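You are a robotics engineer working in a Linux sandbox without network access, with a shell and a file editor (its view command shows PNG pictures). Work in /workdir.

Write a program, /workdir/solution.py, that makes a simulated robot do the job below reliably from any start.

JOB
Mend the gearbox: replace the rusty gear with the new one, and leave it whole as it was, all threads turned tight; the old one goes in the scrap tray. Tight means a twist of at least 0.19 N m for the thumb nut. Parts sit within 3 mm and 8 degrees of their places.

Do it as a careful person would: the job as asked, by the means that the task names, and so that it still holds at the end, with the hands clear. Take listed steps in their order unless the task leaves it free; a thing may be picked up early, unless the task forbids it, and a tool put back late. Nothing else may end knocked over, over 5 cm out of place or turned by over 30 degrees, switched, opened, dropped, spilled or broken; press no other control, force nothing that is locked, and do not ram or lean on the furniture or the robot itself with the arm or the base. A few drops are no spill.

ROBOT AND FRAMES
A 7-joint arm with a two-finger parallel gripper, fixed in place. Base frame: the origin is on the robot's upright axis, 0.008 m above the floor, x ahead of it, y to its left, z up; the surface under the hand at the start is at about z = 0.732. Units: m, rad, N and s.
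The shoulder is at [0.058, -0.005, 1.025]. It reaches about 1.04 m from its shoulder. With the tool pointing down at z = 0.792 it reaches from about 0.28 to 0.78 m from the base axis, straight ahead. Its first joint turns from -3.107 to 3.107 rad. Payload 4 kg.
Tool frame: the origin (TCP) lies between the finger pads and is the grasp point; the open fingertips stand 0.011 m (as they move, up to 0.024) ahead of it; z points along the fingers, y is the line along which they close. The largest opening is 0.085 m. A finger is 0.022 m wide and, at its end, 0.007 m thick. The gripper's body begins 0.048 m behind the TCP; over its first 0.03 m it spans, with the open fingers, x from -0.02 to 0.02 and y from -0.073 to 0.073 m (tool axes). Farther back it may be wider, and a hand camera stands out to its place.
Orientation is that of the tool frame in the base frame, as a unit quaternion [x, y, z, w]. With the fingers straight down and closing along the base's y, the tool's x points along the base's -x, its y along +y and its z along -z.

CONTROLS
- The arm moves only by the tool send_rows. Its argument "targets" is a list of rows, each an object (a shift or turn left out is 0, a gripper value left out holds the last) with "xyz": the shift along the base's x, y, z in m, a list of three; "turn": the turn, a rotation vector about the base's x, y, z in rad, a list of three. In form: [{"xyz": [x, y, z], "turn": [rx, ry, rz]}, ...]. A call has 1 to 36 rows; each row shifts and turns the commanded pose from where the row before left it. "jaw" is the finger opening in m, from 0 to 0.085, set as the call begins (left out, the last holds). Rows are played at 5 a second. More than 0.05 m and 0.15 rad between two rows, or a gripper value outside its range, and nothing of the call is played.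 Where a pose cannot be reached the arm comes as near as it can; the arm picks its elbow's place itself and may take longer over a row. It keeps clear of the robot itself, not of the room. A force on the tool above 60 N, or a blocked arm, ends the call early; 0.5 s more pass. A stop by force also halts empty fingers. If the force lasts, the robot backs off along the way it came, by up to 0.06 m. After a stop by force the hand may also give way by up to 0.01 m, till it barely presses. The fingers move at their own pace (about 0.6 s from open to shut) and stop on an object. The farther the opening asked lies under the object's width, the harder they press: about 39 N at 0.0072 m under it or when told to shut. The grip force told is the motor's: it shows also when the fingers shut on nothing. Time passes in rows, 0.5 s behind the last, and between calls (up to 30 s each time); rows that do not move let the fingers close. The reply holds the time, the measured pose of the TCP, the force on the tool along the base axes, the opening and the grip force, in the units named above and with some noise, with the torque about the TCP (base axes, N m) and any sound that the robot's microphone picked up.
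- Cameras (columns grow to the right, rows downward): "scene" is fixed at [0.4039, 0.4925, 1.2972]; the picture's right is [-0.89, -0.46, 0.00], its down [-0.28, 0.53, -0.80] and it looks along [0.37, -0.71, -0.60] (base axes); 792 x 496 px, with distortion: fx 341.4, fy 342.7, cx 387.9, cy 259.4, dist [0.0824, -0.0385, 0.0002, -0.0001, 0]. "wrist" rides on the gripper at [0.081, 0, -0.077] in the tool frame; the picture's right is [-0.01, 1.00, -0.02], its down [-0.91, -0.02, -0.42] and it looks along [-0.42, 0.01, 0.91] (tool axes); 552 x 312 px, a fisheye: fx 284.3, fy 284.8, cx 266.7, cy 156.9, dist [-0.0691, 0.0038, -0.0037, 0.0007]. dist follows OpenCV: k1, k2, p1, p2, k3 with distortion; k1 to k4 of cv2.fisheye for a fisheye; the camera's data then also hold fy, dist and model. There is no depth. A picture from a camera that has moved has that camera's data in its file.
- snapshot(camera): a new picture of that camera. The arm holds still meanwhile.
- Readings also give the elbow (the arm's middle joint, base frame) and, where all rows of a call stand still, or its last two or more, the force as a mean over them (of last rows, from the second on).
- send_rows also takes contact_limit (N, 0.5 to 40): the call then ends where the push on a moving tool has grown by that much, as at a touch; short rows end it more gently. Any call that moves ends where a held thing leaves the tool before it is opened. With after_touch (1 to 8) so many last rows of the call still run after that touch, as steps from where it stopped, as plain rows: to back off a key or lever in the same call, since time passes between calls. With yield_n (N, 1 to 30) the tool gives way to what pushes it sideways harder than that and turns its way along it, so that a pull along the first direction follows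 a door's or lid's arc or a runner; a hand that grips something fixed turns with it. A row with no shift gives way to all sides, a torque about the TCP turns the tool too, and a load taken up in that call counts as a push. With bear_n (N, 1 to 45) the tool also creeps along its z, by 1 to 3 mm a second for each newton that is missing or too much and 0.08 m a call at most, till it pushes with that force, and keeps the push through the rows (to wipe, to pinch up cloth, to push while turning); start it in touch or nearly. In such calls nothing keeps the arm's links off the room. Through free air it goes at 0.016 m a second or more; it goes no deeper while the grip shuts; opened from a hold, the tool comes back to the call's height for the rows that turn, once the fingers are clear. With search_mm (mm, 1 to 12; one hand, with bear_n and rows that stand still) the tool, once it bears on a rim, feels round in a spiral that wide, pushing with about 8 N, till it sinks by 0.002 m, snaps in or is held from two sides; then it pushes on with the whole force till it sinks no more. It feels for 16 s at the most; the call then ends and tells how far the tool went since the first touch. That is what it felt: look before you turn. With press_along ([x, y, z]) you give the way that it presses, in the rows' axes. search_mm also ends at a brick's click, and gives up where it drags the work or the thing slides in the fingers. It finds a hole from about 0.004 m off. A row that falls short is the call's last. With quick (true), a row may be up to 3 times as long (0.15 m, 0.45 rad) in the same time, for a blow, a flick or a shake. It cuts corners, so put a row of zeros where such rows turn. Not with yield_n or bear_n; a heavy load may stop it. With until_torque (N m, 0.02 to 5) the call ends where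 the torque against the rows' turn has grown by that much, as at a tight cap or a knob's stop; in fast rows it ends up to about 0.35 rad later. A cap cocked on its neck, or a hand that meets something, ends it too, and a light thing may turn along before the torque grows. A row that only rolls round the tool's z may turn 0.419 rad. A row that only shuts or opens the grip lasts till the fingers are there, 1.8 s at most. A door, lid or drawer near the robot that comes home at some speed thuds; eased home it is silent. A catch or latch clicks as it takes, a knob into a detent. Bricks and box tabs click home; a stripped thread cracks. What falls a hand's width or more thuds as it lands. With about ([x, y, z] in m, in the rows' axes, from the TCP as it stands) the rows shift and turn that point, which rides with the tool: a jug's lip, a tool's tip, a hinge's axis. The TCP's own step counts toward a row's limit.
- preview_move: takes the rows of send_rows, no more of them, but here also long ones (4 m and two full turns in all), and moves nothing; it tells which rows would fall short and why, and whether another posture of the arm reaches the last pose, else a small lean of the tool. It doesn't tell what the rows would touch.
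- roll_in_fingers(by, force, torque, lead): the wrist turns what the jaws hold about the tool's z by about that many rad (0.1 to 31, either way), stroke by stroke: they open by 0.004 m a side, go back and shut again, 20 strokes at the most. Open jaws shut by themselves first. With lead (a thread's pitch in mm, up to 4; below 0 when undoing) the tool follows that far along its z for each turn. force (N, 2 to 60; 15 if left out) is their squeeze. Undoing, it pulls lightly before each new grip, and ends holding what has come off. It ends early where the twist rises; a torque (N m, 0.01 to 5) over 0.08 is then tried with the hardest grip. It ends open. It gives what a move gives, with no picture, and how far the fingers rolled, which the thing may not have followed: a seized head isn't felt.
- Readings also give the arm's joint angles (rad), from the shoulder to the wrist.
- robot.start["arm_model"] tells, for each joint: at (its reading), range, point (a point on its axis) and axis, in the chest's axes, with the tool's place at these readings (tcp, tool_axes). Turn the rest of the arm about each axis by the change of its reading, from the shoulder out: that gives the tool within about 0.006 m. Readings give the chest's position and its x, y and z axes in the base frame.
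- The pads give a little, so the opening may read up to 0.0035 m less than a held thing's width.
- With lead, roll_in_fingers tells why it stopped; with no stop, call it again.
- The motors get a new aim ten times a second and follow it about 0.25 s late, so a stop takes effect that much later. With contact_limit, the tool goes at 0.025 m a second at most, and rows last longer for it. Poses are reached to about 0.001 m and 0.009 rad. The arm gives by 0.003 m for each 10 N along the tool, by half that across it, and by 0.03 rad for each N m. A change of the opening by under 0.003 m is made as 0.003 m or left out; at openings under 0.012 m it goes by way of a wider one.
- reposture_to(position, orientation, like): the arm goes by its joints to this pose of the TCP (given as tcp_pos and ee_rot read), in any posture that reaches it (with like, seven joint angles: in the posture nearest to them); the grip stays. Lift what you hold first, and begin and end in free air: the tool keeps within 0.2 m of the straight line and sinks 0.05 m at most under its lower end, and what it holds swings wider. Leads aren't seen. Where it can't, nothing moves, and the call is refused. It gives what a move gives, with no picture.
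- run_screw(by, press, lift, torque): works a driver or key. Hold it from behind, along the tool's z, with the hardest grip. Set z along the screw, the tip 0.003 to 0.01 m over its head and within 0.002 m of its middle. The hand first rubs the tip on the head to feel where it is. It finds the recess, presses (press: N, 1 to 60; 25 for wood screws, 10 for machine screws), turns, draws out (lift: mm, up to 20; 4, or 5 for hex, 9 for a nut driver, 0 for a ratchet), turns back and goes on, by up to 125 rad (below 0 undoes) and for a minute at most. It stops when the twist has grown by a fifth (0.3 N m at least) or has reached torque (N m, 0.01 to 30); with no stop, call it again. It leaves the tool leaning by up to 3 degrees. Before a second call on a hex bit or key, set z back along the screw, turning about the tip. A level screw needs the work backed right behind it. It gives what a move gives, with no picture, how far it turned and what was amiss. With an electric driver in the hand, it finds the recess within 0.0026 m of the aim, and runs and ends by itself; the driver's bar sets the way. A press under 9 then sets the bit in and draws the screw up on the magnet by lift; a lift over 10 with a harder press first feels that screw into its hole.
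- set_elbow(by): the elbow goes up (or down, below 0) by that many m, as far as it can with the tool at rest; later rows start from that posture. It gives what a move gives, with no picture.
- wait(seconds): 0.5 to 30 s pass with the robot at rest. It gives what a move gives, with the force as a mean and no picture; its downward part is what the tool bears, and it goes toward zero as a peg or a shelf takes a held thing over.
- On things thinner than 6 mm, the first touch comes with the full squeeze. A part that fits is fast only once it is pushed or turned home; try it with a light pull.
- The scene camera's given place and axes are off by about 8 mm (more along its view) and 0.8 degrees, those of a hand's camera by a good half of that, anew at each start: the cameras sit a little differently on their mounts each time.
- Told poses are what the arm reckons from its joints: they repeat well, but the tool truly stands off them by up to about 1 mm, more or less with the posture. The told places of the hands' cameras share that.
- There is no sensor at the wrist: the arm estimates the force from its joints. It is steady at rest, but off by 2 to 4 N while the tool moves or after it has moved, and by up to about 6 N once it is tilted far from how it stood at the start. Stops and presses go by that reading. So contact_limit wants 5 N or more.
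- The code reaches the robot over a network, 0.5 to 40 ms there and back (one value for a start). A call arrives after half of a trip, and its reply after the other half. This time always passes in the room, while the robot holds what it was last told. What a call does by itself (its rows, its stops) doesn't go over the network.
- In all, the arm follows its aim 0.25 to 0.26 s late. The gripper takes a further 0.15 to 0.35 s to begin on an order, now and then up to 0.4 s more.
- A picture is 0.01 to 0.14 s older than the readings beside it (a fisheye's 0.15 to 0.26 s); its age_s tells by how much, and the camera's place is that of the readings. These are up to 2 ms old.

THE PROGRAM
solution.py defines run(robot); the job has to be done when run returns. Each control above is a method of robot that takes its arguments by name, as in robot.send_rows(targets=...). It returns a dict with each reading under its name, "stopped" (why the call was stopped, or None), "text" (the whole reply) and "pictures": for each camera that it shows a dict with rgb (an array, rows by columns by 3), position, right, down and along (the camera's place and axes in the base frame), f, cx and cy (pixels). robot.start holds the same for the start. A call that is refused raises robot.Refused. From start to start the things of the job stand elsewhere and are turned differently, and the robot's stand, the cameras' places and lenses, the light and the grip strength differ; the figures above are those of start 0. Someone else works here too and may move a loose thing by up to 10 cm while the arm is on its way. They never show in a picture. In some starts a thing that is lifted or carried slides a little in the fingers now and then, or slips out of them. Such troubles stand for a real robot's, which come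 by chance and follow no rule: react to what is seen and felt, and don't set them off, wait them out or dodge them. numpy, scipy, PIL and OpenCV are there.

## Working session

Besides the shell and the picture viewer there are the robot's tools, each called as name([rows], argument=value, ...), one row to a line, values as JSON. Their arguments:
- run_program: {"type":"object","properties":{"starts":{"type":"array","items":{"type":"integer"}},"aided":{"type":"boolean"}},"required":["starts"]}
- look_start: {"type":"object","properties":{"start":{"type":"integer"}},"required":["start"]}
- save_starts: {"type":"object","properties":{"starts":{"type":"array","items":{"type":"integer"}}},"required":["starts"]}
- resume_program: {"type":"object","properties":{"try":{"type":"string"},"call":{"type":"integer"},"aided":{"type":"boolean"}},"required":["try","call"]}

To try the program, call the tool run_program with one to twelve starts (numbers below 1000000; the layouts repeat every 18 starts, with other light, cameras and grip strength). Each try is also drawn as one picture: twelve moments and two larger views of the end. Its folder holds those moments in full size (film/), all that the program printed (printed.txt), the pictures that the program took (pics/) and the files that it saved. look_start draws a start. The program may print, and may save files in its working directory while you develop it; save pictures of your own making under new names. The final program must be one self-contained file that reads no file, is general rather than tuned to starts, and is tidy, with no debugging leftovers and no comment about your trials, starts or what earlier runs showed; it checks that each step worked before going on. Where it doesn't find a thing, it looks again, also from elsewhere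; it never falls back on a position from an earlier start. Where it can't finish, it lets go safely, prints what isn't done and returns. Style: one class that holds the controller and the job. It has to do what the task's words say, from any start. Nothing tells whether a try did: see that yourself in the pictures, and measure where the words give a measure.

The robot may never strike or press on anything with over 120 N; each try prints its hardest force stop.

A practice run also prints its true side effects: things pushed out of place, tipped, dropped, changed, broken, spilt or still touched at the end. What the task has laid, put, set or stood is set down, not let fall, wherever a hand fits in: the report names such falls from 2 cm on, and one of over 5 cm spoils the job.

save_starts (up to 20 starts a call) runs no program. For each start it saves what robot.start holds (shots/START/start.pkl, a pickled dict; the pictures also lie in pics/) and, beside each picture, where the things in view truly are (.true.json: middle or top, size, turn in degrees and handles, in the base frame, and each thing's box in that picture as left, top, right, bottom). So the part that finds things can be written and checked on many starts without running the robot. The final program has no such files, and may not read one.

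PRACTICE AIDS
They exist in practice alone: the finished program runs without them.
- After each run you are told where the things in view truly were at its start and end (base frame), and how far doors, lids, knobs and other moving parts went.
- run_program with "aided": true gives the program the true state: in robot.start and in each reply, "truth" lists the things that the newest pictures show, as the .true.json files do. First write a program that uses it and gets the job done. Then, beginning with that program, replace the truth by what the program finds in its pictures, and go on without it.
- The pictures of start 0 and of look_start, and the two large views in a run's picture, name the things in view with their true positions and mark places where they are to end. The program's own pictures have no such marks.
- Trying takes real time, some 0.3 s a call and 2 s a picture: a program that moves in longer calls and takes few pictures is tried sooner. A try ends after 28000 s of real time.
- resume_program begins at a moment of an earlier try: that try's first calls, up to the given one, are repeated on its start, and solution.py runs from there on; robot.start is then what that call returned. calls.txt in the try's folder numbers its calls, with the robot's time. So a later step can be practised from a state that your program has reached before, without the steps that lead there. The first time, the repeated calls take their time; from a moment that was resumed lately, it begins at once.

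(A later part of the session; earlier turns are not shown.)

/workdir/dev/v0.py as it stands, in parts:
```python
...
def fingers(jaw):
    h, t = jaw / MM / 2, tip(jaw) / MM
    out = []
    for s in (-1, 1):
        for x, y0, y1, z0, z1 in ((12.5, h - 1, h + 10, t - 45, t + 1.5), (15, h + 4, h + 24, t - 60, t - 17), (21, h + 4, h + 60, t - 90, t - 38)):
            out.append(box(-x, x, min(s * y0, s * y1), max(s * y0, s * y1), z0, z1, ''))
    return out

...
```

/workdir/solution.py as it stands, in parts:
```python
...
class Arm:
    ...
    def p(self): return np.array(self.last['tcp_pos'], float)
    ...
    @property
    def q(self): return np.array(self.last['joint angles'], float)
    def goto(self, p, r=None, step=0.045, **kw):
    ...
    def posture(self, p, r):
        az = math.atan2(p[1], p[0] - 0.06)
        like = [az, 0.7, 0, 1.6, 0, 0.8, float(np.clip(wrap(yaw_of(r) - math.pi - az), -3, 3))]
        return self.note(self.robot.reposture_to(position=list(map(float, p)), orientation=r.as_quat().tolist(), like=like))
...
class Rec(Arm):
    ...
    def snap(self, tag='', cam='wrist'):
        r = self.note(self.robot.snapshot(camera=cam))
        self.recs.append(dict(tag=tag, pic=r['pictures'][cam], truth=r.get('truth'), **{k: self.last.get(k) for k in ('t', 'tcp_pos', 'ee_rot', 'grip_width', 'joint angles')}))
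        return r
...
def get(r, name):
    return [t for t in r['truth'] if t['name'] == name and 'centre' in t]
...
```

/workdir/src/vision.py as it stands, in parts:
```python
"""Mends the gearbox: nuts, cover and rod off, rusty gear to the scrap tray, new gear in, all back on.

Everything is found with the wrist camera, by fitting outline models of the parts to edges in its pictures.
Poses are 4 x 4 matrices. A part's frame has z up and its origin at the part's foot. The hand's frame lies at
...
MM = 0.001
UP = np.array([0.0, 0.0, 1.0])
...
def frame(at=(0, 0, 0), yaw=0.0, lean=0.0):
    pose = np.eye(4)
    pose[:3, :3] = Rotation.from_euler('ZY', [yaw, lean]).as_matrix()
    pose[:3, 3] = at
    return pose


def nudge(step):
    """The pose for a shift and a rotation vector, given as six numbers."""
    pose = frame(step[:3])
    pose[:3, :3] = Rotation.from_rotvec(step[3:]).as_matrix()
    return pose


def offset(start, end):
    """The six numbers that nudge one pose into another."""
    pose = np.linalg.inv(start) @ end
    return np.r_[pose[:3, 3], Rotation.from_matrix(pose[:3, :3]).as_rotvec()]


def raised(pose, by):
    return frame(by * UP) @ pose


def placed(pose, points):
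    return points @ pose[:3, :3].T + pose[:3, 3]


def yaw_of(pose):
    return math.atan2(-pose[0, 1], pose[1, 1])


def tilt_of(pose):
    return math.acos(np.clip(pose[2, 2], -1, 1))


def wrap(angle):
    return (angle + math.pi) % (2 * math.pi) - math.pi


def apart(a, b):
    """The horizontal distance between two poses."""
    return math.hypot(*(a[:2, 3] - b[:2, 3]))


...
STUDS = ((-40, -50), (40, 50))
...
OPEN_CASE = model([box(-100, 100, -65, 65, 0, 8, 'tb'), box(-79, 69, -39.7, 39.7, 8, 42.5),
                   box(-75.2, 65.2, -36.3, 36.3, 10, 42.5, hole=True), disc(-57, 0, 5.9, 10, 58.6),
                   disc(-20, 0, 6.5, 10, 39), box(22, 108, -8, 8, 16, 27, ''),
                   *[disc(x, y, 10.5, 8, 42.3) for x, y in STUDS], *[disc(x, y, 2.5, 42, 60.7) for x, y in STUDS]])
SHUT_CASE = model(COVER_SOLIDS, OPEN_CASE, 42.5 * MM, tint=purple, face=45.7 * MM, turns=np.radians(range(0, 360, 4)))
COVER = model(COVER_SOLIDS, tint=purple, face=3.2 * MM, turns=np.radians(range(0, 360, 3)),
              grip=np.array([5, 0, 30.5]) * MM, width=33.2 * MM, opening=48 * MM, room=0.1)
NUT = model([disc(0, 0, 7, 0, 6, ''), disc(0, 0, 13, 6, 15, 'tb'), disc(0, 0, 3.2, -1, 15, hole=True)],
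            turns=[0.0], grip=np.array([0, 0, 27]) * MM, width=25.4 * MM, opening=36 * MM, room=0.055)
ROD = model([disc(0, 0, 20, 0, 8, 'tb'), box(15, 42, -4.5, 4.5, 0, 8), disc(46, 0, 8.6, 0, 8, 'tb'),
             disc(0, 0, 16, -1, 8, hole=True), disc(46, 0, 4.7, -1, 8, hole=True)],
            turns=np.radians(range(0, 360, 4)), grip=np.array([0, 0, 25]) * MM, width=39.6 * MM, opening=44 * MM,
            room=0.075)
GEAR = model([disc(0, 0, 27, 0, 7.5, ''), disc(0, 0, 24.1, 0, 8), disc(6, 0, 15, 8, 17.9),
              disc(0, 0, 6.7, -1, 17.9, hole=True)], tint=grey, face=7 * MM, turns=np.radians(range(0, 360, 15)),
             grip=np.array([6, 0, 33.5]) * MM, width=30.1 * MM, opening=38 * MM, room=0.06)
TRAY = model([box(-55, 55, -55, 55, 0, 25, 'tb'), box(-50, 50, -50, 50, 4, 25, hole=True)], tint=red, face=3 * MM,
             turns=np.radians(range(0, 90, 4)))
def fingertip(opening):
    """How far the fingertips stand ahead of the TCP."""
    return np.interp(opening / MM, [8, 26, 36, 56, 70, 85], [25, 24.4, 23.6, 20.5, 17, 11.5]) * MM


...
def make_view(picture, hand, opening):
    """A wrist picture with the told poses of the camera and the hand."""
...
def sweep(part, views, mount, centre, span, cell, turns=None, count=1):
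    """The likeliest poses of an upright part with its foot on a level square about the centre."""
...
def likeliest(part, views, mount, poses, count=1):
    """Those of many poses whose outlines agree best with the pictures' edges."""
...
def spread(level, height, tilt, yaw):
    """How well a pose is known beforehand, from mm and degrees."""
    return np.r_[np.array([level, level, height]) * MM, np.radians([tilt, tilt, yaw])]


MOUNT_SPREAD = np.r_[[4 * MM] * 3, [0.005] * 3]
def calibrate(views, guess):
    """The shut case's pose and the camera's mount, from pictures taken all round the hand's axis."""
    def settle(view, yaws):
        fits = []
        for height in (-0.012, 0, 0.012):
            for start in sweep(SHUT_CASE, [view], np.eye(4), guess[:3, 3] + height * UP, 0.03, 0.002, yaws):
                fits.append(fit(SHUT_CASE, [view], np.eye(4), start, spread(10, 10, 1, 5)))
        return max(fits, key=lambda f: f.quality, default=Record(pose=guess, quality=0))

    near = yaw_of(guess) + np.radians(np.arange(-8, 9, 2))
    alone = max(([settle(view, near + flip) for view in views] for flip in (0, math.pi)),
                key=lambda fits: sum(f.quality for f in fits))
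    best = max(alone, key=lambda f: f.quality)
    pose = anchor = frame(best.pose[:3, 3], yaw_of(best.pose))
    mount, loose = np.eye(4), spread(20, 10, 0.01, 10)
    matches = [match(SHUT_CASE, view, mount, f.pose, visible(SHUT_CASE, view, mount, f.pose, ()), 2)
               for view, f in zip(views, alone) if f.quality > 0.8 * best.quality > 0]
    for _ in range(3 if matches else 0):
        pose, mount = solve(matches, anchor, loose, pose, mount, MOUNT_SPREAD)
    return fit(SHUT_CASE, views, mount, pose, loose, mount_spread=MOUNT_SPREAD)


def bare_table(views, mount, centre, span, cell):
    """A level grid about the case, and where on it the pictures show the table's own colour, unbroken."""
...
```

View /workdir/pics/a.png

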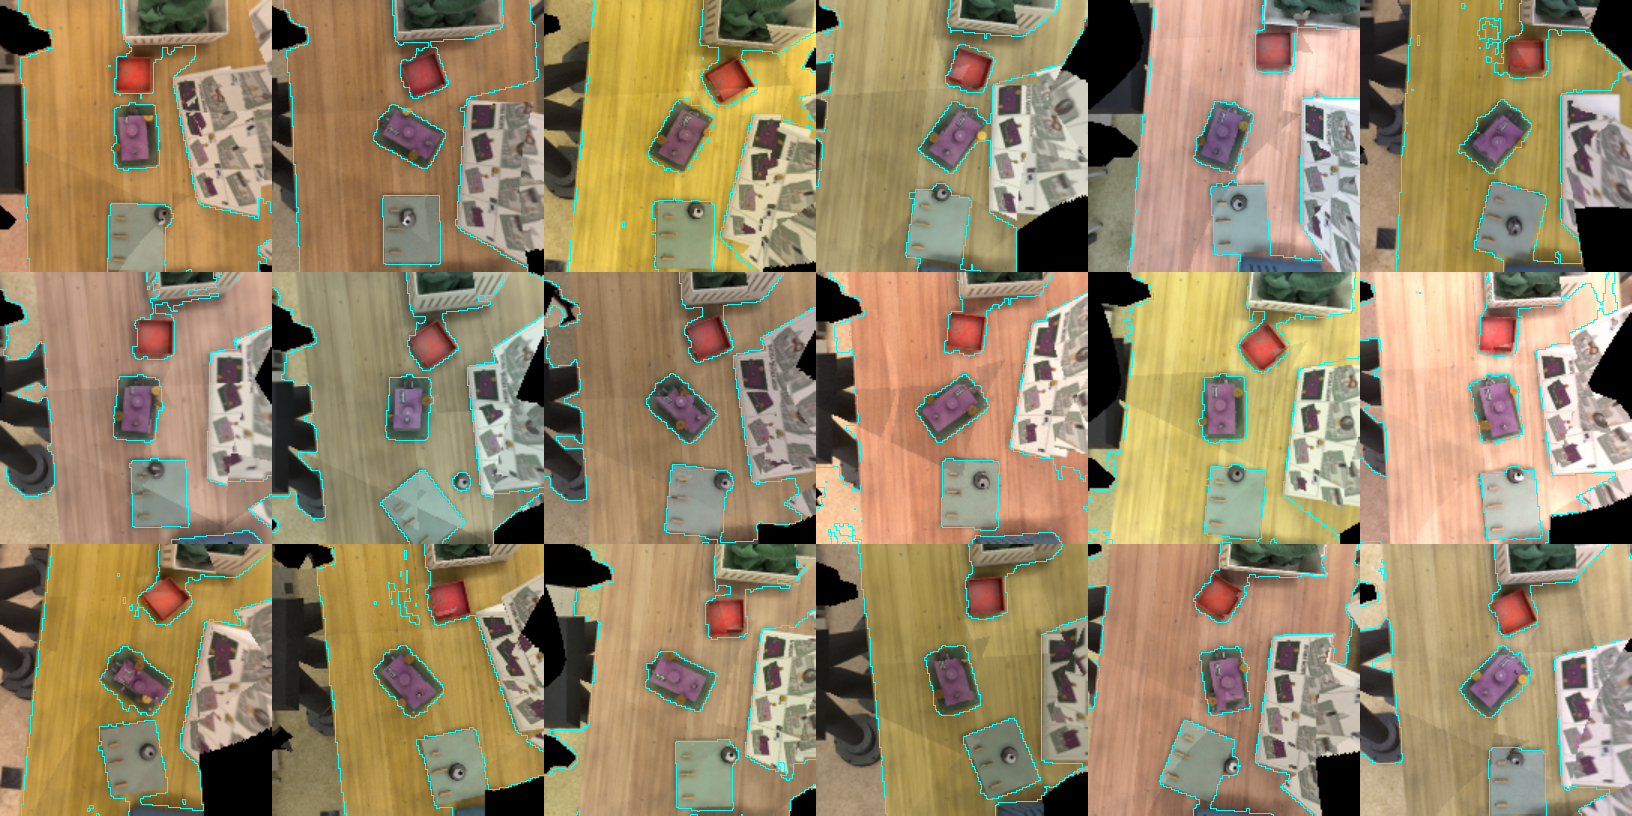

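```bash
cd /workdir; python3 - <<'E'
s=open('src/vision.py').read()
a=s.index("    def settle(view, yaws):"); b=s.index("    pose = anchor = frame(best.pose")
s=s[:a]+'''    def settle(view, about, heights, flips):
        turns = [yaw_of(about) + flip + math.radians(d) for flip in flips for d in range(-6, 7, 2)]
        fits = [fit(SHUT_CASE, [view], np.eye(4), start, spread(10, 10, 1, 5)) for height in heights
                for start in sweep(SHUT_CASE, [view], np.eye(4), about[:3, 3] + height * UP, 0.04, 0.002, turns)]
        return max(fits, key=lambda f: f.quality, default=Record(pose=about, quality=0))

    first = settle(views[0], guess, np.arange(-0.032, 0.033, 0.008), (0, math.pi))
    alone = [settle(view, first.pose, (-0.003, 0.003), (0,)) for view in views]
    best = max(alone, key=lambda f: f.quality)
'''+s[b:]
open('src/vision.py','w').write(s)
E
cat > src/job.py <<'E'


# ---------------------------------------------------------------------------------------------------- the arm

SHOULDER = np.array([0.06, 0.0, 1.025])
WRIST = 0.31            # from the TCP back to the wrist joint
FULL_STRETCH = 0.731    # from the shoulder to the wrist joint, at most
EASY_STRETCH = 0.70
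HAND_TO_TOOL = np.diag([-1.0, 1.0, -1.0])


def stretch(hand):
    return np.linalg.norm(hand[:3, 3] + WRIST * hand[:3, 2] - SHOULDER)


def bearing(point):
    return math.atan2(point[1] - SHOULDER[1], point[0] - SHOULDER[0])


def roll_of(hand):
    """About where the arm's last joint stands for a pose of the hand."""
    return wrap(yaw_of(hand) - math.pi - bearing(hand[:3, 3]))


def hand_at(point, roll=0.0, lean=0.0):
    return frame(point, bearing(point) + math.pi + roll, lean)


def turned(pose, pivot, turn):
    """A pose turned about a point by a rotation vector."""
    return nudge(np.r_[pivot, turn]) @ frame(-pivot) @ pose


def leaned_out(hand, pivot, limit=EASY_STRETCH):
    """The pose, with the fingers pointing away from the robot as far as the arm's length asks for."""
    axis = np.array([math.sin(bearing(pivot)), -math.cos(bearing(pivot)), 0])
    for lean in np.arange(0, 0.8, 0.02):
        pose = turned(hand, pivot, lean * axis)
        if stretch(pose) <= limit:
            break
    return pose


def drawn_in(hand, limit=FULL_STRETCH):
    """The pose, shifted towards the robot as far as the arm's length asks for."""
    wrist = hand[:3, 3] + WRIST * hand[:3, 2] - SHOULDER
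    spare = math.sqrt(max(limit ** 2 - wrist[2] ** 2, 0)) / math.hypot(*wrist[:2])
    return frame([*(wrist[:2] * min(spare - 1, 0)), 0]) @ hand


def way(start, goal, step=0.04, ease=True):
    """Poses from start to goal, one for each row, that keep the last joint off its ends."""
    yaw = roll_of(goal) + bearing(goal[:3, 3]) - roll_of(start) - bearing(start[:3, 3])
    leans = [Rotation.from_matrix((frame(yaw=-yaw_of(p)) @ p)[:3, :3]) for p in (start, goal)]
    lean, shift = (leans[1] * leans[0].inv()).as_rotvec(), goal[:3, 3] - start[:3, 3]
    rows = max(np.linalg.norm(shift) / step, (abs(yaw) + np.linalg.norm(lean)) / 0.14)
    if rows < 1e-4:
        return []
    paces = np.minimum(1, (np.minimum(*(np.arange(math.ceil(rows) + 2)[::k] for k in (1, -1))) + 1) / 3)
    paces = np.r_[paces, [1] * max(0, math.ceil(rows - paces.sum()))] if False else paces
    paces = np.ones(math.ceil(rows))
    if ease:
        paces = np.r_[0.3, 0.7, np.ones(max(0, math.ceil(rows - 2))), 0.7, 0.3]
    poses = []
    for share in np.cumsum(paces) / paces.sum():
        pose = frame(start[:3, 3] + share * shift, yaw_of(start) + share * yaw)
        pose[:3, :3] = pose[:3, :3] @ (Rotation.from_rotvec(share * lean) * leans[0]).as_matrix()
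        poses.append(pose)
    return poses


def spin(start, angle):
    """Poses that only roll the hand, anticlockwise from above."""
    rows = math.ceil(abs(angle) / 0.39)
    return [start @ frame(yaw=angle * (k + 1) / rows) for k in range(rows)]


# ---------------------------------------------------------------------------------------------------- the job

NUTS = ('first nut', 'second nut')
THINGS = {NUTS[0]: NUT, NUTS[1]: NUT, 'cover': COVER, 'rod': ROD, 'old gear': GEAR, 'new gear': GEAR, 'tray': TRAY}
# Where the parts sit in the case, and how far above that they are clear of their pins.
SEATS = {name: frame(np.array(at) * MM) for name, at in {
    NUTS[0]: (*STUDS[0], 45.8), NUTS[1]: (*STUDS[1], 45.8), 'cover': (0, 0, 42.5), 'rod': (-14, 0, 27),
    'old gear': (-20, 0, 19), 'new gear': (-20, 0, 19)}.items()}
ENTRY = {NUTS[0]: 0.019, NUTS[1]: 0.019, 'cover': 0.023, 'rod': 0.017, 'new gear': 0.026}
NOMINAL_TABLE = 0.735
CLEARANCE = 0.072       # above the table, over everything on the case
PITCH = 1 * MM
THREAD = 6.5 * MM       # how far a nut runs on its thread
STROKE = 4.6            # rad that one grip turns a nut
TIGHTEN = 0.3           # N m


class GearboxMender:
    def __init__(self, robot):
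        self.robot = robot
        self.reading = robot.start
        self.aim = self.hand
        self.mount = np.eye(4)
        self.case = None
        self.table = NOMINAL_TABLE
        self.at = {}                # where each loose thing was last seen
        self.fitted = {*NUTS, 'cover', 'rod', 'old gear'}
        self.held, self.in_hand = None, None
        self.grid, self.bare = None, None

    # ------------------------------------------------------------------------------------------ moving

    @property
    def hand(self):
        pose = frame(self.reading['tcp_pos'])
        pose[:3, :3] = Rotation.from_quat(self.reading['ee_rot']).as_matrix() @ HAND_TO_TOOL
        return pose

    @property
    def width(self):
        return self.reading['grip_width']

    def note(self, reading):
        """Keeps a reply, and notices when the held part is gone."""
        self.reading = reading
        if self.held and (self.width < 0.006 or 'left the tool' in (reading['stopped'] or '')):
            name, self.held = self.held, None
            self.at[name] = frame([*(self.hand @ self.in_hand)[:2, 3], self.table])
            self.aim = self.hand
            raise InterruptedError(f'the {name} slipped out of the fingers')

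    def play(self, poses, **options):
        """Sends the hand through the poses. Returns why it stopped early, or None."""
        for first in range(0, len(poses), 36):
            rows = []
            for pose in poses[first:first + 36]:
                turn = Rotation.from_matrix(pose[:3, :3] @ self.aim[:3, :3].T).as_rotvec()
                rows.append({'xyz': (pose[:3, 3] - self.aim[:3, 3]).round(7).tolist(), 'turn': turn.round(7).tolist()})
                self.aim = pose
            self.note(self.robot.send_rows(targets=rows, **options))
            stopped = self.reading['stopped']
            if stopped and "row's line" in stopped:
                self.aim = raised(self.aim, self.hand[2, 3] - self.aim[2, 3])
            elif stopped and 'hold nothing' not in stopped or 'bear_n' in options:
                self.aim = self.hand
            if stopped:
                return stopped
        return None

    def move(self, *goals, step=0.04, **options):
        """Through free air, by way of the goals."""
        poses = [self.aim]
        for goal in goals:
            poses += way(poses[-1], goal, step)
        self.play(poses[1:] + poses[-1:], **options)
        drift = offset(self.aim, self.hand)
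        far_off = np.linalg.norm(drift[:3]) > 1.5 * MM or np.linalg.norm(drift[3:]) > 0.02
        self.aim = self.aim @ nudge(drift * (1 if far_off else 0.2))

    def travel(self, goal, **options):
        """Up, over everything on the table, and down to the goal."""
        below = self.hand[2, 3] - placed(self.hand @ self.in_hand, THINGS[self.held].points)[:, 2].min() \
            if self.held else 0.03
        safe = self.table + CLEARANCE + (max(below, THINGS[self.held].grip[2]) if self.held else below)
        over = [drawn_in(raised(p, safe - p[2, 3])) for p in (self.aim, goal) if p[2, 3] < safe - MM]
        self.move(*over, goal, step=0.03 if self.held else 0.045, **options)

    def lower(self, goal, beyond=0.0):
        """Straight down to the goal and a little beyond, ending at a touch. Returns the height left to go."""
        slow = raised(goal, min(0.008, max(0.0, self.aim[2, 3] - goal[2, 3])))
        self.play(way(self.aim, slow, 0.004, False) + way(slow, raised(goal, -beyond), 0.0015, False) or [goal],
                  contact_limit=6)
        return self.hand[2, 3] - goal[2, 3]

    def straighten_elbow(self):
        if abs(self.reading['joint angles'][2]) > 0.5:
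            self.note(self.robot.set_elbow(by=0.2))
            self.aim = self.hand

    def unfold(self):
        """Into the posture from which the hand can roll freely both ways."""
        pose = hand_at(SHOULDER + [0.5, 0, 0.035])
        quaternion = Rotation.from_matrix(pose[:3, :3] @ HAND_TO_TOOL).as_quat()
        self.note(self.robot.reposture_to(position=pose[:3, 3].tolist(), orientation=quaternion.tolist(),
                                          like=[0, 0.7, 0, 1.6, 0, 0.8, 0]))
        self.aim = self.hand

    # ------------------------------------------------------------------------------------------ seeing

    def look(self):
        return make_view(self.robot.snapshot(camera='wrist')['pictures']['wrist'], self.hand, self.width)

    def look_at(self, point, height, roll=0.0):
        pose = raised(hand_at(point, roll), height)
        if stretch(pose) > EASY_STRETCH:
            pose = leaned_out(raised(hand_at(point), height), point)
        self.travel(drawn_in(pose), **({} if self.held else {'jaw': 0.085}))
        return self.look()

    def bodies(self, but=None):
        """The things that can hide others, with their poses."""
        poses = {**self.at, **{name: self.case @ SEATS[name] for name in self.fitted}}
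        if self.held:
            poses[self.held] = self.hand @ self.in_hand
        return [(THINGS[name], pose) for name, pose in poses.items() if name != but] + \
            ([] if but == 'case' else [(OPEN_CASE, self.case)])

    def case_in(self, view):
        """The case's pose as this picture has it, which shares the arm's small errors at this posture."""
        shut = 'cover' in self.fitted
        others = [body for body in self.bodies('case') if not (shut and body[0] is COVER)]
        found = fit(SHUT_CASE if shut else OPEN_CASE, [view], self.mount, self.case, spread(1.5, 0.7, 0.03, 0.4), others)
        return found.pose if found.quality > 0.5 else self.case

    def survey(self, bearings, distance):
        views, leans = [], [0.05, 0.65]
        for angle in bearings:
            for lean in leans:
                point = SHOULDER + [distance * math.cos(angle), distance * math.sin(angle), 0.035]
                self.move(hand_at(point, lean=lean), step=0.045, jaw=0.085)
                views.append(self.look())
            leans.reverse()
        return views

    def find_case(self, views):
        """Finds the case, and on it the camera's mount and the table's height."""
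        for guess in sweep(SHUT_CASE, views, self.mount, np.array([0.55, 0.1, NOMINAL_TABLE]), 0.5, 0.004, count=2):
            over = drawn_in(raised(guess, 0.19), EASY_STRETCH)[:3, 3]
            close = []
            for roll in (-0.7, -2.2, 0.8, 2.3):
                self.move(hand_at(over, roll), step=0.045)
                close.append(self.look())
            found = calibrate(close, guess)
            if found.quality < 0.6:
                continue
            flat = placed(found.pose, np.array([46 * MM, -6 * MM, SHUT_CASE.face + fingertip(0)]))
            above = frame(flat, yaw_of(found.pose) + self.side(found.pose))
            self.move(drawn_in(raised(above, 0.06)), raised(above, 0.025), jaw=0.008)
            error = self.lower(raised(above, 0.016))
            error = self.feel_down(above, 0.02)
            self.move(raised(above, error + 0.03))
            if abs(error) > 0.018:
                continue
            mount = np.linalg.inv(close[0].eye) @ raised(close[0].eye @ found.mount, error)
            found = fit(SHUT_CASE, close, mount, raised(found.pose, error), spread(5, 0.01, 0.01, 2),
                        mount_spread=MOUNT_SPREAD)
            self.case, self.mount, self.table = found.pose, found.mount, found.pose[2, 3]
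            return True
        return False

    def feel_down(self, goal, beyond):
        """Slowly down till the hand touches something. Returns how far above the goal that was."""
        self.play(way(self.aim, raised(goal, -beyond), 0.002, False), contact_limit=6)
        return self.hand[2, 3] - goal[2, 3]

    def find_everything(self):
        self.unfold()
        views = []
        for bearings, distance in (((-0.3, 0.2, 0.7), 0.5), ((1.0, 0.45, -0.05, -0.6), 0.42)):
            views += self.survey(bearings, distance)
            if self.case is None and not self.find_case(views):
                continue
            self.grid, self.bare = bare_table(views, self.mount, self.case[:3, 3], 0.45, 0.005)
            for name, foot, cell in (('tray', 0, 0.004), ('new gear', 0.006, 0.0025)):
                centre = self.case[:3, 3] + foot * UP
                for guess in [] if name in self.at else sweep(THINGS[name], views, self.mount, centre, 0.5, cell, count=3):
                    if stretch(hand_at(guess[:3, 3], lean=0.6)) < FULL_STRETCH and apart(guess, self.case) > 0.08:
                        self.at[name] = guess
                        if self.sight(name, self.look_at(guess[:3, 3], 0.15)):
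                            break
                        del self.at[name]
            if 'tray' in self.at and 'new gear' in self.at:
                return
            self.travel(hand_at(SHOULDER + [0.45, 0, 0.035]))
        raise RuntimeError('the gearbox, the new gear or the scrap tray is not to be seen')

    def sight(self, name, view):
        """Looks for a loose thing in a picture, first where it was last seen. Notes its pose if it is there."""
        part, last, others = THINGS[name], self.at[name], self.bodies(name)
        loose = spread(3, 4, 5, 10) if name == 'new gear' else spread(3, 0.7, 0.3, 10)
        best = fit(part, [view], self.mount, last, loose, others)
        if best.quality < 0.75:
            cell = 0.002 if part in (TRAY, COVER) else 0.001
            for guess in sweep(part, [view], self.mount, last[:3, 3], 0.13, cell, count=4):
                if all(apart(guess, pose) > 0.02 for _, pose in others):
                    best = max(best, fit(part, [view], self.mount, guess, loose, others), key=lambda f: f.quality)
        if best.quality > 0.55:
            self.at[name] = best.pose
        return best.quality > 0.55

    def locate(self, name, roll=0.0):
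        """Looks for a loose thing from above, and further round if it has gone. Returns the picture with it."""
        last = self.at[name]
        for x, y in ((0, 0), (-0.1, 0), (0, 0.12), (0.08, 0), (0, -0.12), (-0.1, -0.2), (-0.1, 0.2)):
            self.at[name] = frame((x, y, 0)) @ last
            view = self.look_at(self.at[name][:3, 3], 0.15, roll)
            if self.sight(name, view):
                return view
            roll = 0.0
        self.at[name] = last
        raise RuntimeError(f'the {name} is not to be seen')

    def see_held(self, view):
        """Measures how the held part lies between the fingers."""
        part, expected, others = THINGS[self.held], view.hand @ self.in_hand, self.bodies(self.held)
        best = fit(part, [view], self.mount, expected, spread(1.5, 0.3, 0.3, 3), others)
        pinch = placed(view.hand, np.array([0, 0, -0.019]))
        slides = [frame(view.hand[:3, :3] @ [x, 0, z]) @ turned(expected, pinch, lean * view.hand[:3, 1])
                  for x in np.arange(-8, 9, 1.0) * MM for z in np.arange(-8, 4, 1.5) * MM
                  for lean in np.radians(np.arange(-40, 41, 4))]
        slid = fit(part, [view], self.mount, likeliest(part, [view], self.mount, slides)[0], spread(2, 2, 3, 3), others)
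        if slid.quality > best.quality + 0.12:
            best = slid
        if best.quality > 0.4:
            self.in_hand = np.linalg.inv(view.hand) @ best.pose
        return best.quality > 0.4

    # ------------------------------------------------------------------------------------------ handling

    @staticmethod
    def side(pose):
        """Which way round the hand goes on a part that has to be gripped across its y."""
        return 0.0 if abs(roll_of(frame(pose[:3, 3], yaw_of(pose)))) < 2.7 else math.pi

    def grip_on(self, name, pose, roll=0.0):
        """The hand's pose for gripping a part."""
        part = THINGS[name]
        point = placed(pose, part.grip)
        if part is NUT:
            return hand_at(point, roll)
        square = pose @ frame(part.grip, self.side(self.case))
        if tilt_of(square) < 0.04:
            square = frame(point, yaw_of(square))
        if name in self.fitted or stretch(square) < EASY_STRETCH + 0.015 and abs(roll_of(square)) < 2.8:
            return square
        hand = pose @ frame(part.grip, bearing(point) + math.pi - yaw_of(pose))
        pinch = placed(pose, part.grip - fingertip(part.width) * UP)
        hand = leaned_out(hand, pinch)
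        dip = math.sin(offset(frame(yaw=yaw_of(hand)), hand)[4] - offset(frame(yaw=yaw_of(hand)), pose @ frame(
            yaw=yaw_of(hand) - yaw_of(pose)))[4])
        return hand @ frame((-0.018 * dip, 0, 0.011 * abs(dip) - 0.018 * dip * dip))

    def reach_for(self, name, roll=0.0):
        """Brings the open fingers round a part. Returns its pose, or None if that failed."""
        part, views = THINGS[name], []
        if name in self.fitted:
            pose = self.case @ SEATS[name]
        else:
            views.append(self.locate(name, roll_of(self.grip_on(name, self.at[name]))))
            pose = self.at[name]
        self.travel(drawn_in(raised(self.grip_on(name, pose, roll), 0.028)), jaw=part.opening)
        self.straighten_elbow()
        view, others = self.look(), self.bodies(name)
        if name in self.fitted:
            found = fit(part, [view], self.mount, self.case_in(view) @ SEATS[name],
                        spread(0.3, 2 if part is NUT else 0.1, 0.05, 0.3), others)
        else:
            loose = spread(3, 3, 5, 10) if name == 'new gear' else spread(3, 0.7, 0.3, 10)
            found = fit(part, views + [view], self.mount, pose, loose, others)
            found = fit(part, [view], self.mount, found.pose, spread(1.5, 0.1, 0.1, 3), others)
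        if found.quality < 0.45:
            return None
        grip = self.grip_on(name, found.pose, roll)
        self.move(raised(grip, 0.02))
        if self.lower(grip) > 2 * MM:
            self.move(drawn_in(raised(grip, 0.028)))
            return None
        return found.pose

    def take(self, name, pose):
        """Notes that the shut fingers hold a part that stood at the pose."""
        part = THINGS[name]
        self.held, self.in_hand = name, np.linalg.inv(self.hand) @ pose
        self.in_hand[1, 3] -= placed(self.in_hand, part.grip - 0.02 * UP)[1]
        self.fitted.discard(name)
        self.at.pop(name, None)

    def pick(self, name):
        part = THINGS[name]
        for _ in range(4):
            pose = self.reach_for(name)
            if pose is None:
                continue
            self.play([self.aim], jaw=0.0)
            if abs(self.width - part.width) < 2.5 * MM:
                self.take(name, pose)
                self.move(drawn_in(raised(self.aim, 0.026)), step=0.004)
                return
            self.let_go(part)
        raise RuntimeError(f'the {name} could not be gripped')

    def let_go(self, part):
        self.held = None
        self.play([self.aim], jaw=max(part.opening, min(self.width + 0.005, 0.085)))
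        self.move(drawn_in(raised(self.aim, 0.03)), step=0.015)

    def free_spot(self, part, near):
        """The nearest place to a point where the bare table has room for a part and the hand."""
        free = self.bare.astype(np.uint8)
        cell = self.grid[0, 1, 0] - self.grid[0, 0, 0]
        for body, pose in self.bodies(self.held):
            cells = (placed(pose, body.points) - self.grid[0, 0])[:, :2] / cell
            cv2.fillConvexPoly(free, cv2.convexHull(cells.round().astype(np.int32)), 0)
        room = cv2.distanceTransform(free, cv2.DIST_L2, 5) * cell
        out = np.linalg.norm((self.grid - SHOULDER)[..., :2], axis=-1)
        farthest = min(0.64, np.linalg.norm((self.case[:3, 3] - SHOULDER)[:2]))
        cost = (np.linalg.norm(self.grid - near, axis=-1) + 20 * np.maximum(part.room - room, 0)
                + 5 * np.maximum(out - farthest, 0) + 5 * np.maximum(0.33 - out, 0))
        return self.grid[np.unravel_index(cost.argmin(), cost.shape)]

    def hand_for(self, pose):
        """The hand's pose that brings the held part to a pose, as far as the hand may lean."""
        hand = pose @ np.linalg.inv(self.in_hand)
        excess = max(0.0, tilt_of(hand) - 0.6)
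        axis = np.cross(hand[:3, 2], UP)
        return turned(hand, pose[:3, 3], excess * axis / (np.linalg.norm(axis) + 1e-9))

    def park(self):
        """Sets the held part down on the table, turned so that it can be gripped again."""
        name, part = self.held, THINGS[self.held]
        for _ in range(4):
            now = self.hand @ self.in_hand
            spot = self.free_spot(part, self.case[:3, 3])
            yaw = yaw_of(now) + bearing(spot) - bearing(now[:3, 3])
            if part is not NUT:
                regrip = roll_of(frame(spot, yaw + self.side(self.case)))
                yaw += np.clip(regrip, -2.4, 2.4) - regrip
            self.travel(raised(self.hand_for(frame(spot, yaw)), 0.022))
            self.see_held(self.look())
            goal = self.hand_for(frame(spot, yaw))
            self.move(raised(goal, 0.014))
            gap = self.lower(goal, 0.006)
            if self.reading['stopped'] and gap < 0.008:
                self.at[name] = frame(spot, yaw_of(self.hand @ self.in_hand))
                self.let_go(part)
                return
            self.bare &= np.linalg.norm(self.grid - spot, axis=-1) > 0.03
        raise RuntimeError(f'there is no free place for the {name}')

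    def scrap(self):
        """Sets the held gear down in the tray."""
        def over_tray():
            tray, now = self.at['tray'], self.hand @ self.in_hand
            spot = tray[:3, 3] + 4 * MM * UP
            yaw = yaw_of(now) + bearing(spot) - bearing(now[:3, 3])
            inward = np.array([-math.cos(bearing(spot)), -math.sin(bearing(spot)), 0])
            hand = self.hand_for(frame(spot, yaw))
            shift = np.clip(stretch(hand) - EASY_STRETCH, 0, 0.01) * inward
            return leaned_out(frame(shift) @ hand, spot + shift + 0.027 * inward, EASY_STRETCH + 0.012)

        for _ in range(3):
            self.travel(drawn_in(raised(over_tray(), 0.055)))
            view, last = self.look(), self.at['tray']
            self.see_held(view)
            if not self.sight('tray', view):
                self.locate('tray')
            if apart(last, self.at['tray']) < 0.01:
                self.move(raised(over_tray(), 0.035))
                if self.lower(over_tray(), 0.005) < 0.01:
                    self.at['old gear'] = self.hand @ self.in_hand
                    self.let_go(GEAR)
                    return
        raise RuntimeError('the old gear could not be set into the tray')

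    def held_square(self):
        """Whether the held part lies in the fingers as the case needs it."""
        part = THINGS[self.held]
        ideal = np.linalg.inv(frame(part.grip, yaw_of(self.in_hand) * -1 if part is NUT else self.side(self.case)))
        off = offset(ideal, self.in_hand)
        return np.linalg.norm(off[:3]) < 3 * MM and np.linalg.norm(off[3:5]) < 0.045 and abs(off[5]) < 0.15

    def over_seat(self, case):
        """The upright hand's pose that brings the held part to its seat."""
        seat, in_hand = case @ SEATS[self.held], frame(self.in_hand[:3, 3], yaw_of(self.in_hand))
        yaw = yaw_of(hand_at(seat[:3, 3]) @ in_hand) if self.held in NUTS else yaw_of(seat)
        return frame(seat[:3, 3], yaw) @ np.linalg.inv(in_hand)

    def insert(self):
        """Lowers the held part over its pins. Returns whether it went home; it is still held."""
        name, entry = self.held, ENTRY[self.held]
        short = THREAD if name in NUTS else 0.0
        high = max(entry, CLEARANCE - SEATS[name][2, 3] - 0.004)
        self.travel(drawn_in(raised(self.over_seat(self.case), high)))
        self.straighten_elbow()
        for attempt in range(5):
            view = self.look()
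            if not self.see_held(view) or not self.held_square():
                return False
            goal = self.over_seat(self.case_in(view))
            self.move(raised(goal, entry), step=0.008)
            if attempt == 0 and high > entry + 0.005:
                continue
            goal = raised(goal, short)
            gap = self.lower(goal, 0.002)
            if gap > 2 * MM:
                self.play([self.aim] * 3, bear_n=8, search_mm=3)
                gap = self.lower(raised(self.aim, goal[2, 3] - self.aim[2, 3]), 0.002)
            if gap < 2 * MM:
                return True
            self.move(raised(self.aim, goal[2, 3] - short + entry - self.aim[2, 3]), step=0.005)
        return False

    def is_seated(self, name):
        view = self.look()
        seat = self.case_in(view) @ SEATS[name]
        found = fit(THINGS[name], [view], self.mount, seat, spread(0.7, 2, 1, 4), self.bodies(name))
        off = offset(seat, found.pose)
        return found.quality > 0.45 and np.linalg.norm(off[:3]) < 2.5 * MM and abs(off[5]) < math.radians(6)

    # ------------------------------------------------------------------------------------------ nuts

    def unscrew(self, name):
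        """Turns a nut off, stroke by stroke, with a light pull after each. Ends holding it."""
        for _ in range(3):
            pose = self.reach_for(name, -STROKE / 2)
            if pose is not None:
                break
        else:
            raise RuntimeError(f'the {name} could not be reached')
        start = self.aim
        for stroke in range(16):
            turning = spin(start, STROKE)
            self.play([start] + turning + [raised(turning[-1], 4 * MM)] * 3, jaw=0.0)
            if abs(self.width - NUT.width) > 2.5 * MM:
                break
            if self.hand[2, 3] - start[2, 3] > 2.6 * MM:
                self.take(name, self.hand @ frame(-NUT.grip))
                self.move(drawn_in(raised(self.aim, 0.012)), step=0.004)
                return
            start = raised(start, PITCH * STROKE / (2 * math.pi))
            back = start @ frame(yaw=STROKE)
            self.play([self.aim] + way(self.aim, back, ease=False) + spin(back, -STROKE), jaw=NUT.opening)
        raise RuntimeError(f'the {name} does not come off')

    def nut_height(self, name, expected):
        """How far a nut on its stud is above its seat, and its pose."""
        view = self.look()
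        seat = self.case_in(view) @ SEATS[name]
        found = fit(NUT, [view], self.mount, raised(seat, expected), spread(0.15, 3, 0.05, 1), self.bodies(name))
        return found.pose[2, 3] - seat[2, 3], found.pose

    def screw_down(self, name):
        """Runs the held nut down its stud and tightens it."""
        self.held = None
        self.fitted.add(name)
        self.play([raised(self.aim, -1.5 * MM)] + spin(raised(self.aim, -1.5 * MM), -STROKE / 2))
        height = THREAD
        for _ in range(14):
            start = hand_at(self.aim[:3, 3] + 1.0 * MM * UP, STROKE / 2)
            back = start @ frame(yaw=-STROKE)
            self.play([self.aim] + way(self.aim, back, ease=False) + spin(back, STROKE) + [start], jaw=NUT.opening)
            height, pose = self.nut_height(name, height)
            start = hand_at(placed(pose, NUT.grip), STROKE / 2)
            self.move(start)
            if height < 1.5 * MM:
                break
            pressed = raised(start, -1.5 * MM)
            self.play([self.aim, pressed] + spin(pressed, -STROKE), jaw=0.0)
        else:
            raise RuntimeError(f'the {name} does not run down its thread')
        self.move(hand_at(start[:3, 3]))
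        for _ in range(3):
            self.note(self.robot.roll_in_fingers(by=16, lead=PITCH / MM, torque=TIGHTEN))
            self.aim = self.hand
            if self.reading['stopped']:
                break
        self.let_go(NUT)
        self.nut_height(name, 0)

    # ------------------------------------------------------------------------------------------ the steps

    def persist(self, step):
        """Repeats a step until it says that it is done; a part that slips out is fetched again."""
        for _ in range(6):
            try:
                if step():
                    return
            except InterruptedError as trouble:
                print(trouble)
        raise RuntimeError('a step failed too often')

    def take_off(self, name):
        if name not in self.fitted:
            self.locate(name)
            return True
        if name in NUTS:
            self.unscrew(name)
        else:
            self.pick(name)
        self.park()
        return True

    def discard_old_gear(self):
        self.pick('old gear')
        self.scrap()
        return True

    def put_on(self, name):
        self.pick(name)
        if not (self.held_square() and self.insert()):
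            self.park()
            return False
        if name in NUTS:
            self.screw_down(name)
            return True
        self.fitted.add(name)
        self.let_go(THINGS[name])
        return self.is_seated(name)

    def steps(self):
        yield 'find the gearbox, the new gear and the tray', lambda: self.find_everything() or True
        for name in (*NUTS, 'cover', 'rod'):
            yield f'take the {name} off', lambda name=name: self.take_off(name)
        yield 'put the rusty gear in the scrap tray', self.discard_old_gear
        for name in ('new gear', 'rod', 'cover', *NUTS):
            yield f'put the {name} on', lambda name=name: self.put_on(name)

    def stand_clear(self):
        try:
            if self.held:
                self.park()
        except (InterruptedError, RuntimeError) as trouble:
            print(trouble)
        self.held = None
        self.play([self.aim], jaw=min(self.width + 0.006, 0.085))
        self.travel(drawn_in(frame([*self.aim[:2, 3], self.table + 0.22], yaw_of(self.aim)), 0.62))

    def mend(self):
        to_do = list(self.steps())
        try:
            while to_do:
                self.persist(to_do[0][1])
                print('done:', to_do.pop(0)[0])
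        except (RuntimeError, self.robot.Refused) as trouble:
            print(f'stopped: {trouble}. Not done:', '; '.join(words for words, _ in to_do))
        self.stand_clear()


def run(robot):
    GearboxMender(robot).mend()
E
python3 - <<'E'
s=open('/workdir/src/job.py').read()
s=s.replace('''    paces = np.minimum(1, (np.minimum(*(np.arange(math.ceil(rows) + 2)[::k] for k in (1, -1))) + 1) / 3)
    paces = np.r_[paces, [1] * max(0, math.ceil(rows - paces.sum()))] if False else paces
''','').replace('''            error = self.lower(raised(above, 0.016))
''','')
open('/workdir/src/job.py','w').write(s)
E
cat > dev/tail.py <<'E'


# ======================= development harness =======================
import pickle, time, traceback, functools
LOG = []; RECS = []; G = Record(calls=0, t=0, truth={}, m=None, depth=0)
def dbg(*a):
    LOG.append(f'[{G.calls} {G.t:.0f}] ' + ' '.join(str(x) for x in a))
def r1(a, n=1): return np.round(a, n).tolist()
def six(o): return r1(np.r_[o[:3] * 1e3, np.degrees(o[3:])])
class Proxy:
    def __init__(self, robot): self._r = robot; self.start = robot.start; self.Refused = robot.Refused
    def __getattr__(self, name):
        f = getattr(self._r, name)
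        def call(**kw):
            r = f(**kw); G.calls += 1; G.t = r.get('t', G.t)
            if r.get('truth'):
                G.truth = [t for t in r['truth'] if 'centre' in t and 'foot_top_z' in t]
            if name == 'snapshot':
                m = G.m
                RECS.append(dict(tag=G.stack[-1] if G.stack else '', call=G.calls, pic=r['pictures']['wrist'], truth=r.get('truth'), held=m.held, in_hand=m.in_hand, fitted=set(m.fitted), at=dict(m.at), case=m.case, mount=m.mount,
                                 **{k: m.reading.get(k) for k in ('t', 'tcp_pos', 'ee_rot', 'grip_width', 'joint angles')}))
                dbg('  snap', len(RECS) - 1)
            else:
                o = {k: v for k, v in kw.items() if k not in ('targets', 'position', 'orientation', 'like')}
                extra = [l for l in r['text'].split('\n') if not l.startswith(('t:', 'tcp', 'ee_', 'contact_f', 'wrist_t', 'grip_w', 'grasp', 'joint', 'elbow', 'chest', 'mean f'))]
                dbg('  ', name[:4], len(kw.get('targets', ())), o, 'p', r1(np.array(r['tcp_pos']) * 1e3), 'aimerr', r1((np.array(r['tcp_pos']) - G.m.aim[:3, 3]) * 1e3), 'f', r['contact_force'], 'tz', r['wrist_torque'][2], 'w', r['grip_width'], 'j3,7', r['joint angles'][2], r['joint angles'][6], ' '.join(extra)[:330].replace("the force on the tool changed by as much as was asked; the commanded pose now lies on the row's line, as far along as the tool got", 'TOUCH'))
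            return r
        return call
G.stack = []
_fit = fit
NAMES = {id(v): k for k, v in dict(OPEN=OPEN_CASE, SHUT=SHUT_CASE, COVER=COVER, NUT=NUT, ROD=ROD, GEAR=GEAR, TRAY=TRAY).items()}
def fit(part, views, mount, anchor, *a, **k):
    f = _fit(part, views, mount, anchor, *a, **k)
    if G.stack[-1:] != ['find_case']: dbg('     fit', NAMES.get(id(part)), len(views), 'q', round(f.quality, 2), 'd', six(offset(anchor, f.pose)), 'at', r1(f.pose[:3, 3] * 1e3))
    return f
def traced(name):
    f = getattr(GearboxMender, name)
    @functools.wraps(f)
    def g(self, *a, **k):
        dbg(' ' * len(G.stack) + '>' + name, [x for x in a if isinstance(x, str)], self.held or ''); G.stack.append(name)
        try: out = f(self, *a, **k)
        except Exception as e:
            dbg('!' + name, repr(e)); raise
        finally: G.stack.pop()
        if name == 'see_held': dbg('   in hand', six(offset(frame(-THINGS[self.held].grip), self.in_hand)))
        if name == 'find_case' and out: dbg('   case', r1(self.case[:3, 3] * 1e3), round(math.degrees(yaw_of(self.case)), 1), 'mount', six(offset(np.eye(4), self.mount)), [(t['centre'], t['foot_top_z'], t['yaw']) for t in G.truth if t['name'] == 'gear case'])
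        if name == 'nut_height': dbg('   height', round(out[0] * 1e3, 2))
        if isinstance(out, (bool, np.bool_)): dbg('   <' + name, out)
        if name in ('park', 'scrap', 'is_seated', 'screw_down'): flush()
        return out
    setattr(GearboxMender, name, g)
for _n in TRACE:
    if hasattr(GearboxMender, _n): traced(_n)
def flush():
    open('log.txt', 'w').write('\n'.join(LOG) + '\n')
def run(robot):
    t0 = time.time()
    G.m = GearboxMender(Proxy(robot))
    try: MAIN(G.m)
    except Exception: print(traceback.format_exc()[-900:]); dbg(traceback.format_exc())
    flush(); pickle.dump(RECS, open('recs.pkl', 'wb')); print('sim', G.t, 'real', round(time.time() - t0), 'calls', G.calls)
E
cat > dev/build.sh <<'E'
#!/bin/bash
# usage: build.sh final | build.sh dev [main-snippet-file]
cd /workdir
cat src/vision.py src/job.py > solution.py
if [ "$1" != final ]; then
  echo "
TRACE = 'find_case sight locate see_held reach_for pick park scrap insert is_seated unscrew nut_height screw_down take_off put_on held_square recover flip hunt tighten'.split()
def MAIN(m): m.mend()" >> solution.py
  [ -n "$2" ] && cat "$2" >> solution.py
  cat dev/tail.py >> solution.py
fi
python3 -m py_compile solution.py && python3 -m pyflakes solution.py 2>/dev/null | head
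E
chmod +x dev/build.sh
cat > dev/m1.py <<'E'
def MAIN(m):
    m.find_everything()
    m.pick('new gear'); print(m.held_square()); m.park(); m.pick('new gear'); print(m.held_square()); m.see_held(m.look()); m.park()
    m.reach_for(NUTS[1], -STROKE / 2); m.let_go(NUT)
    m.stand_clear()
E
dev/build.sh dev dev/m1.py
```

```text
(no output)
```

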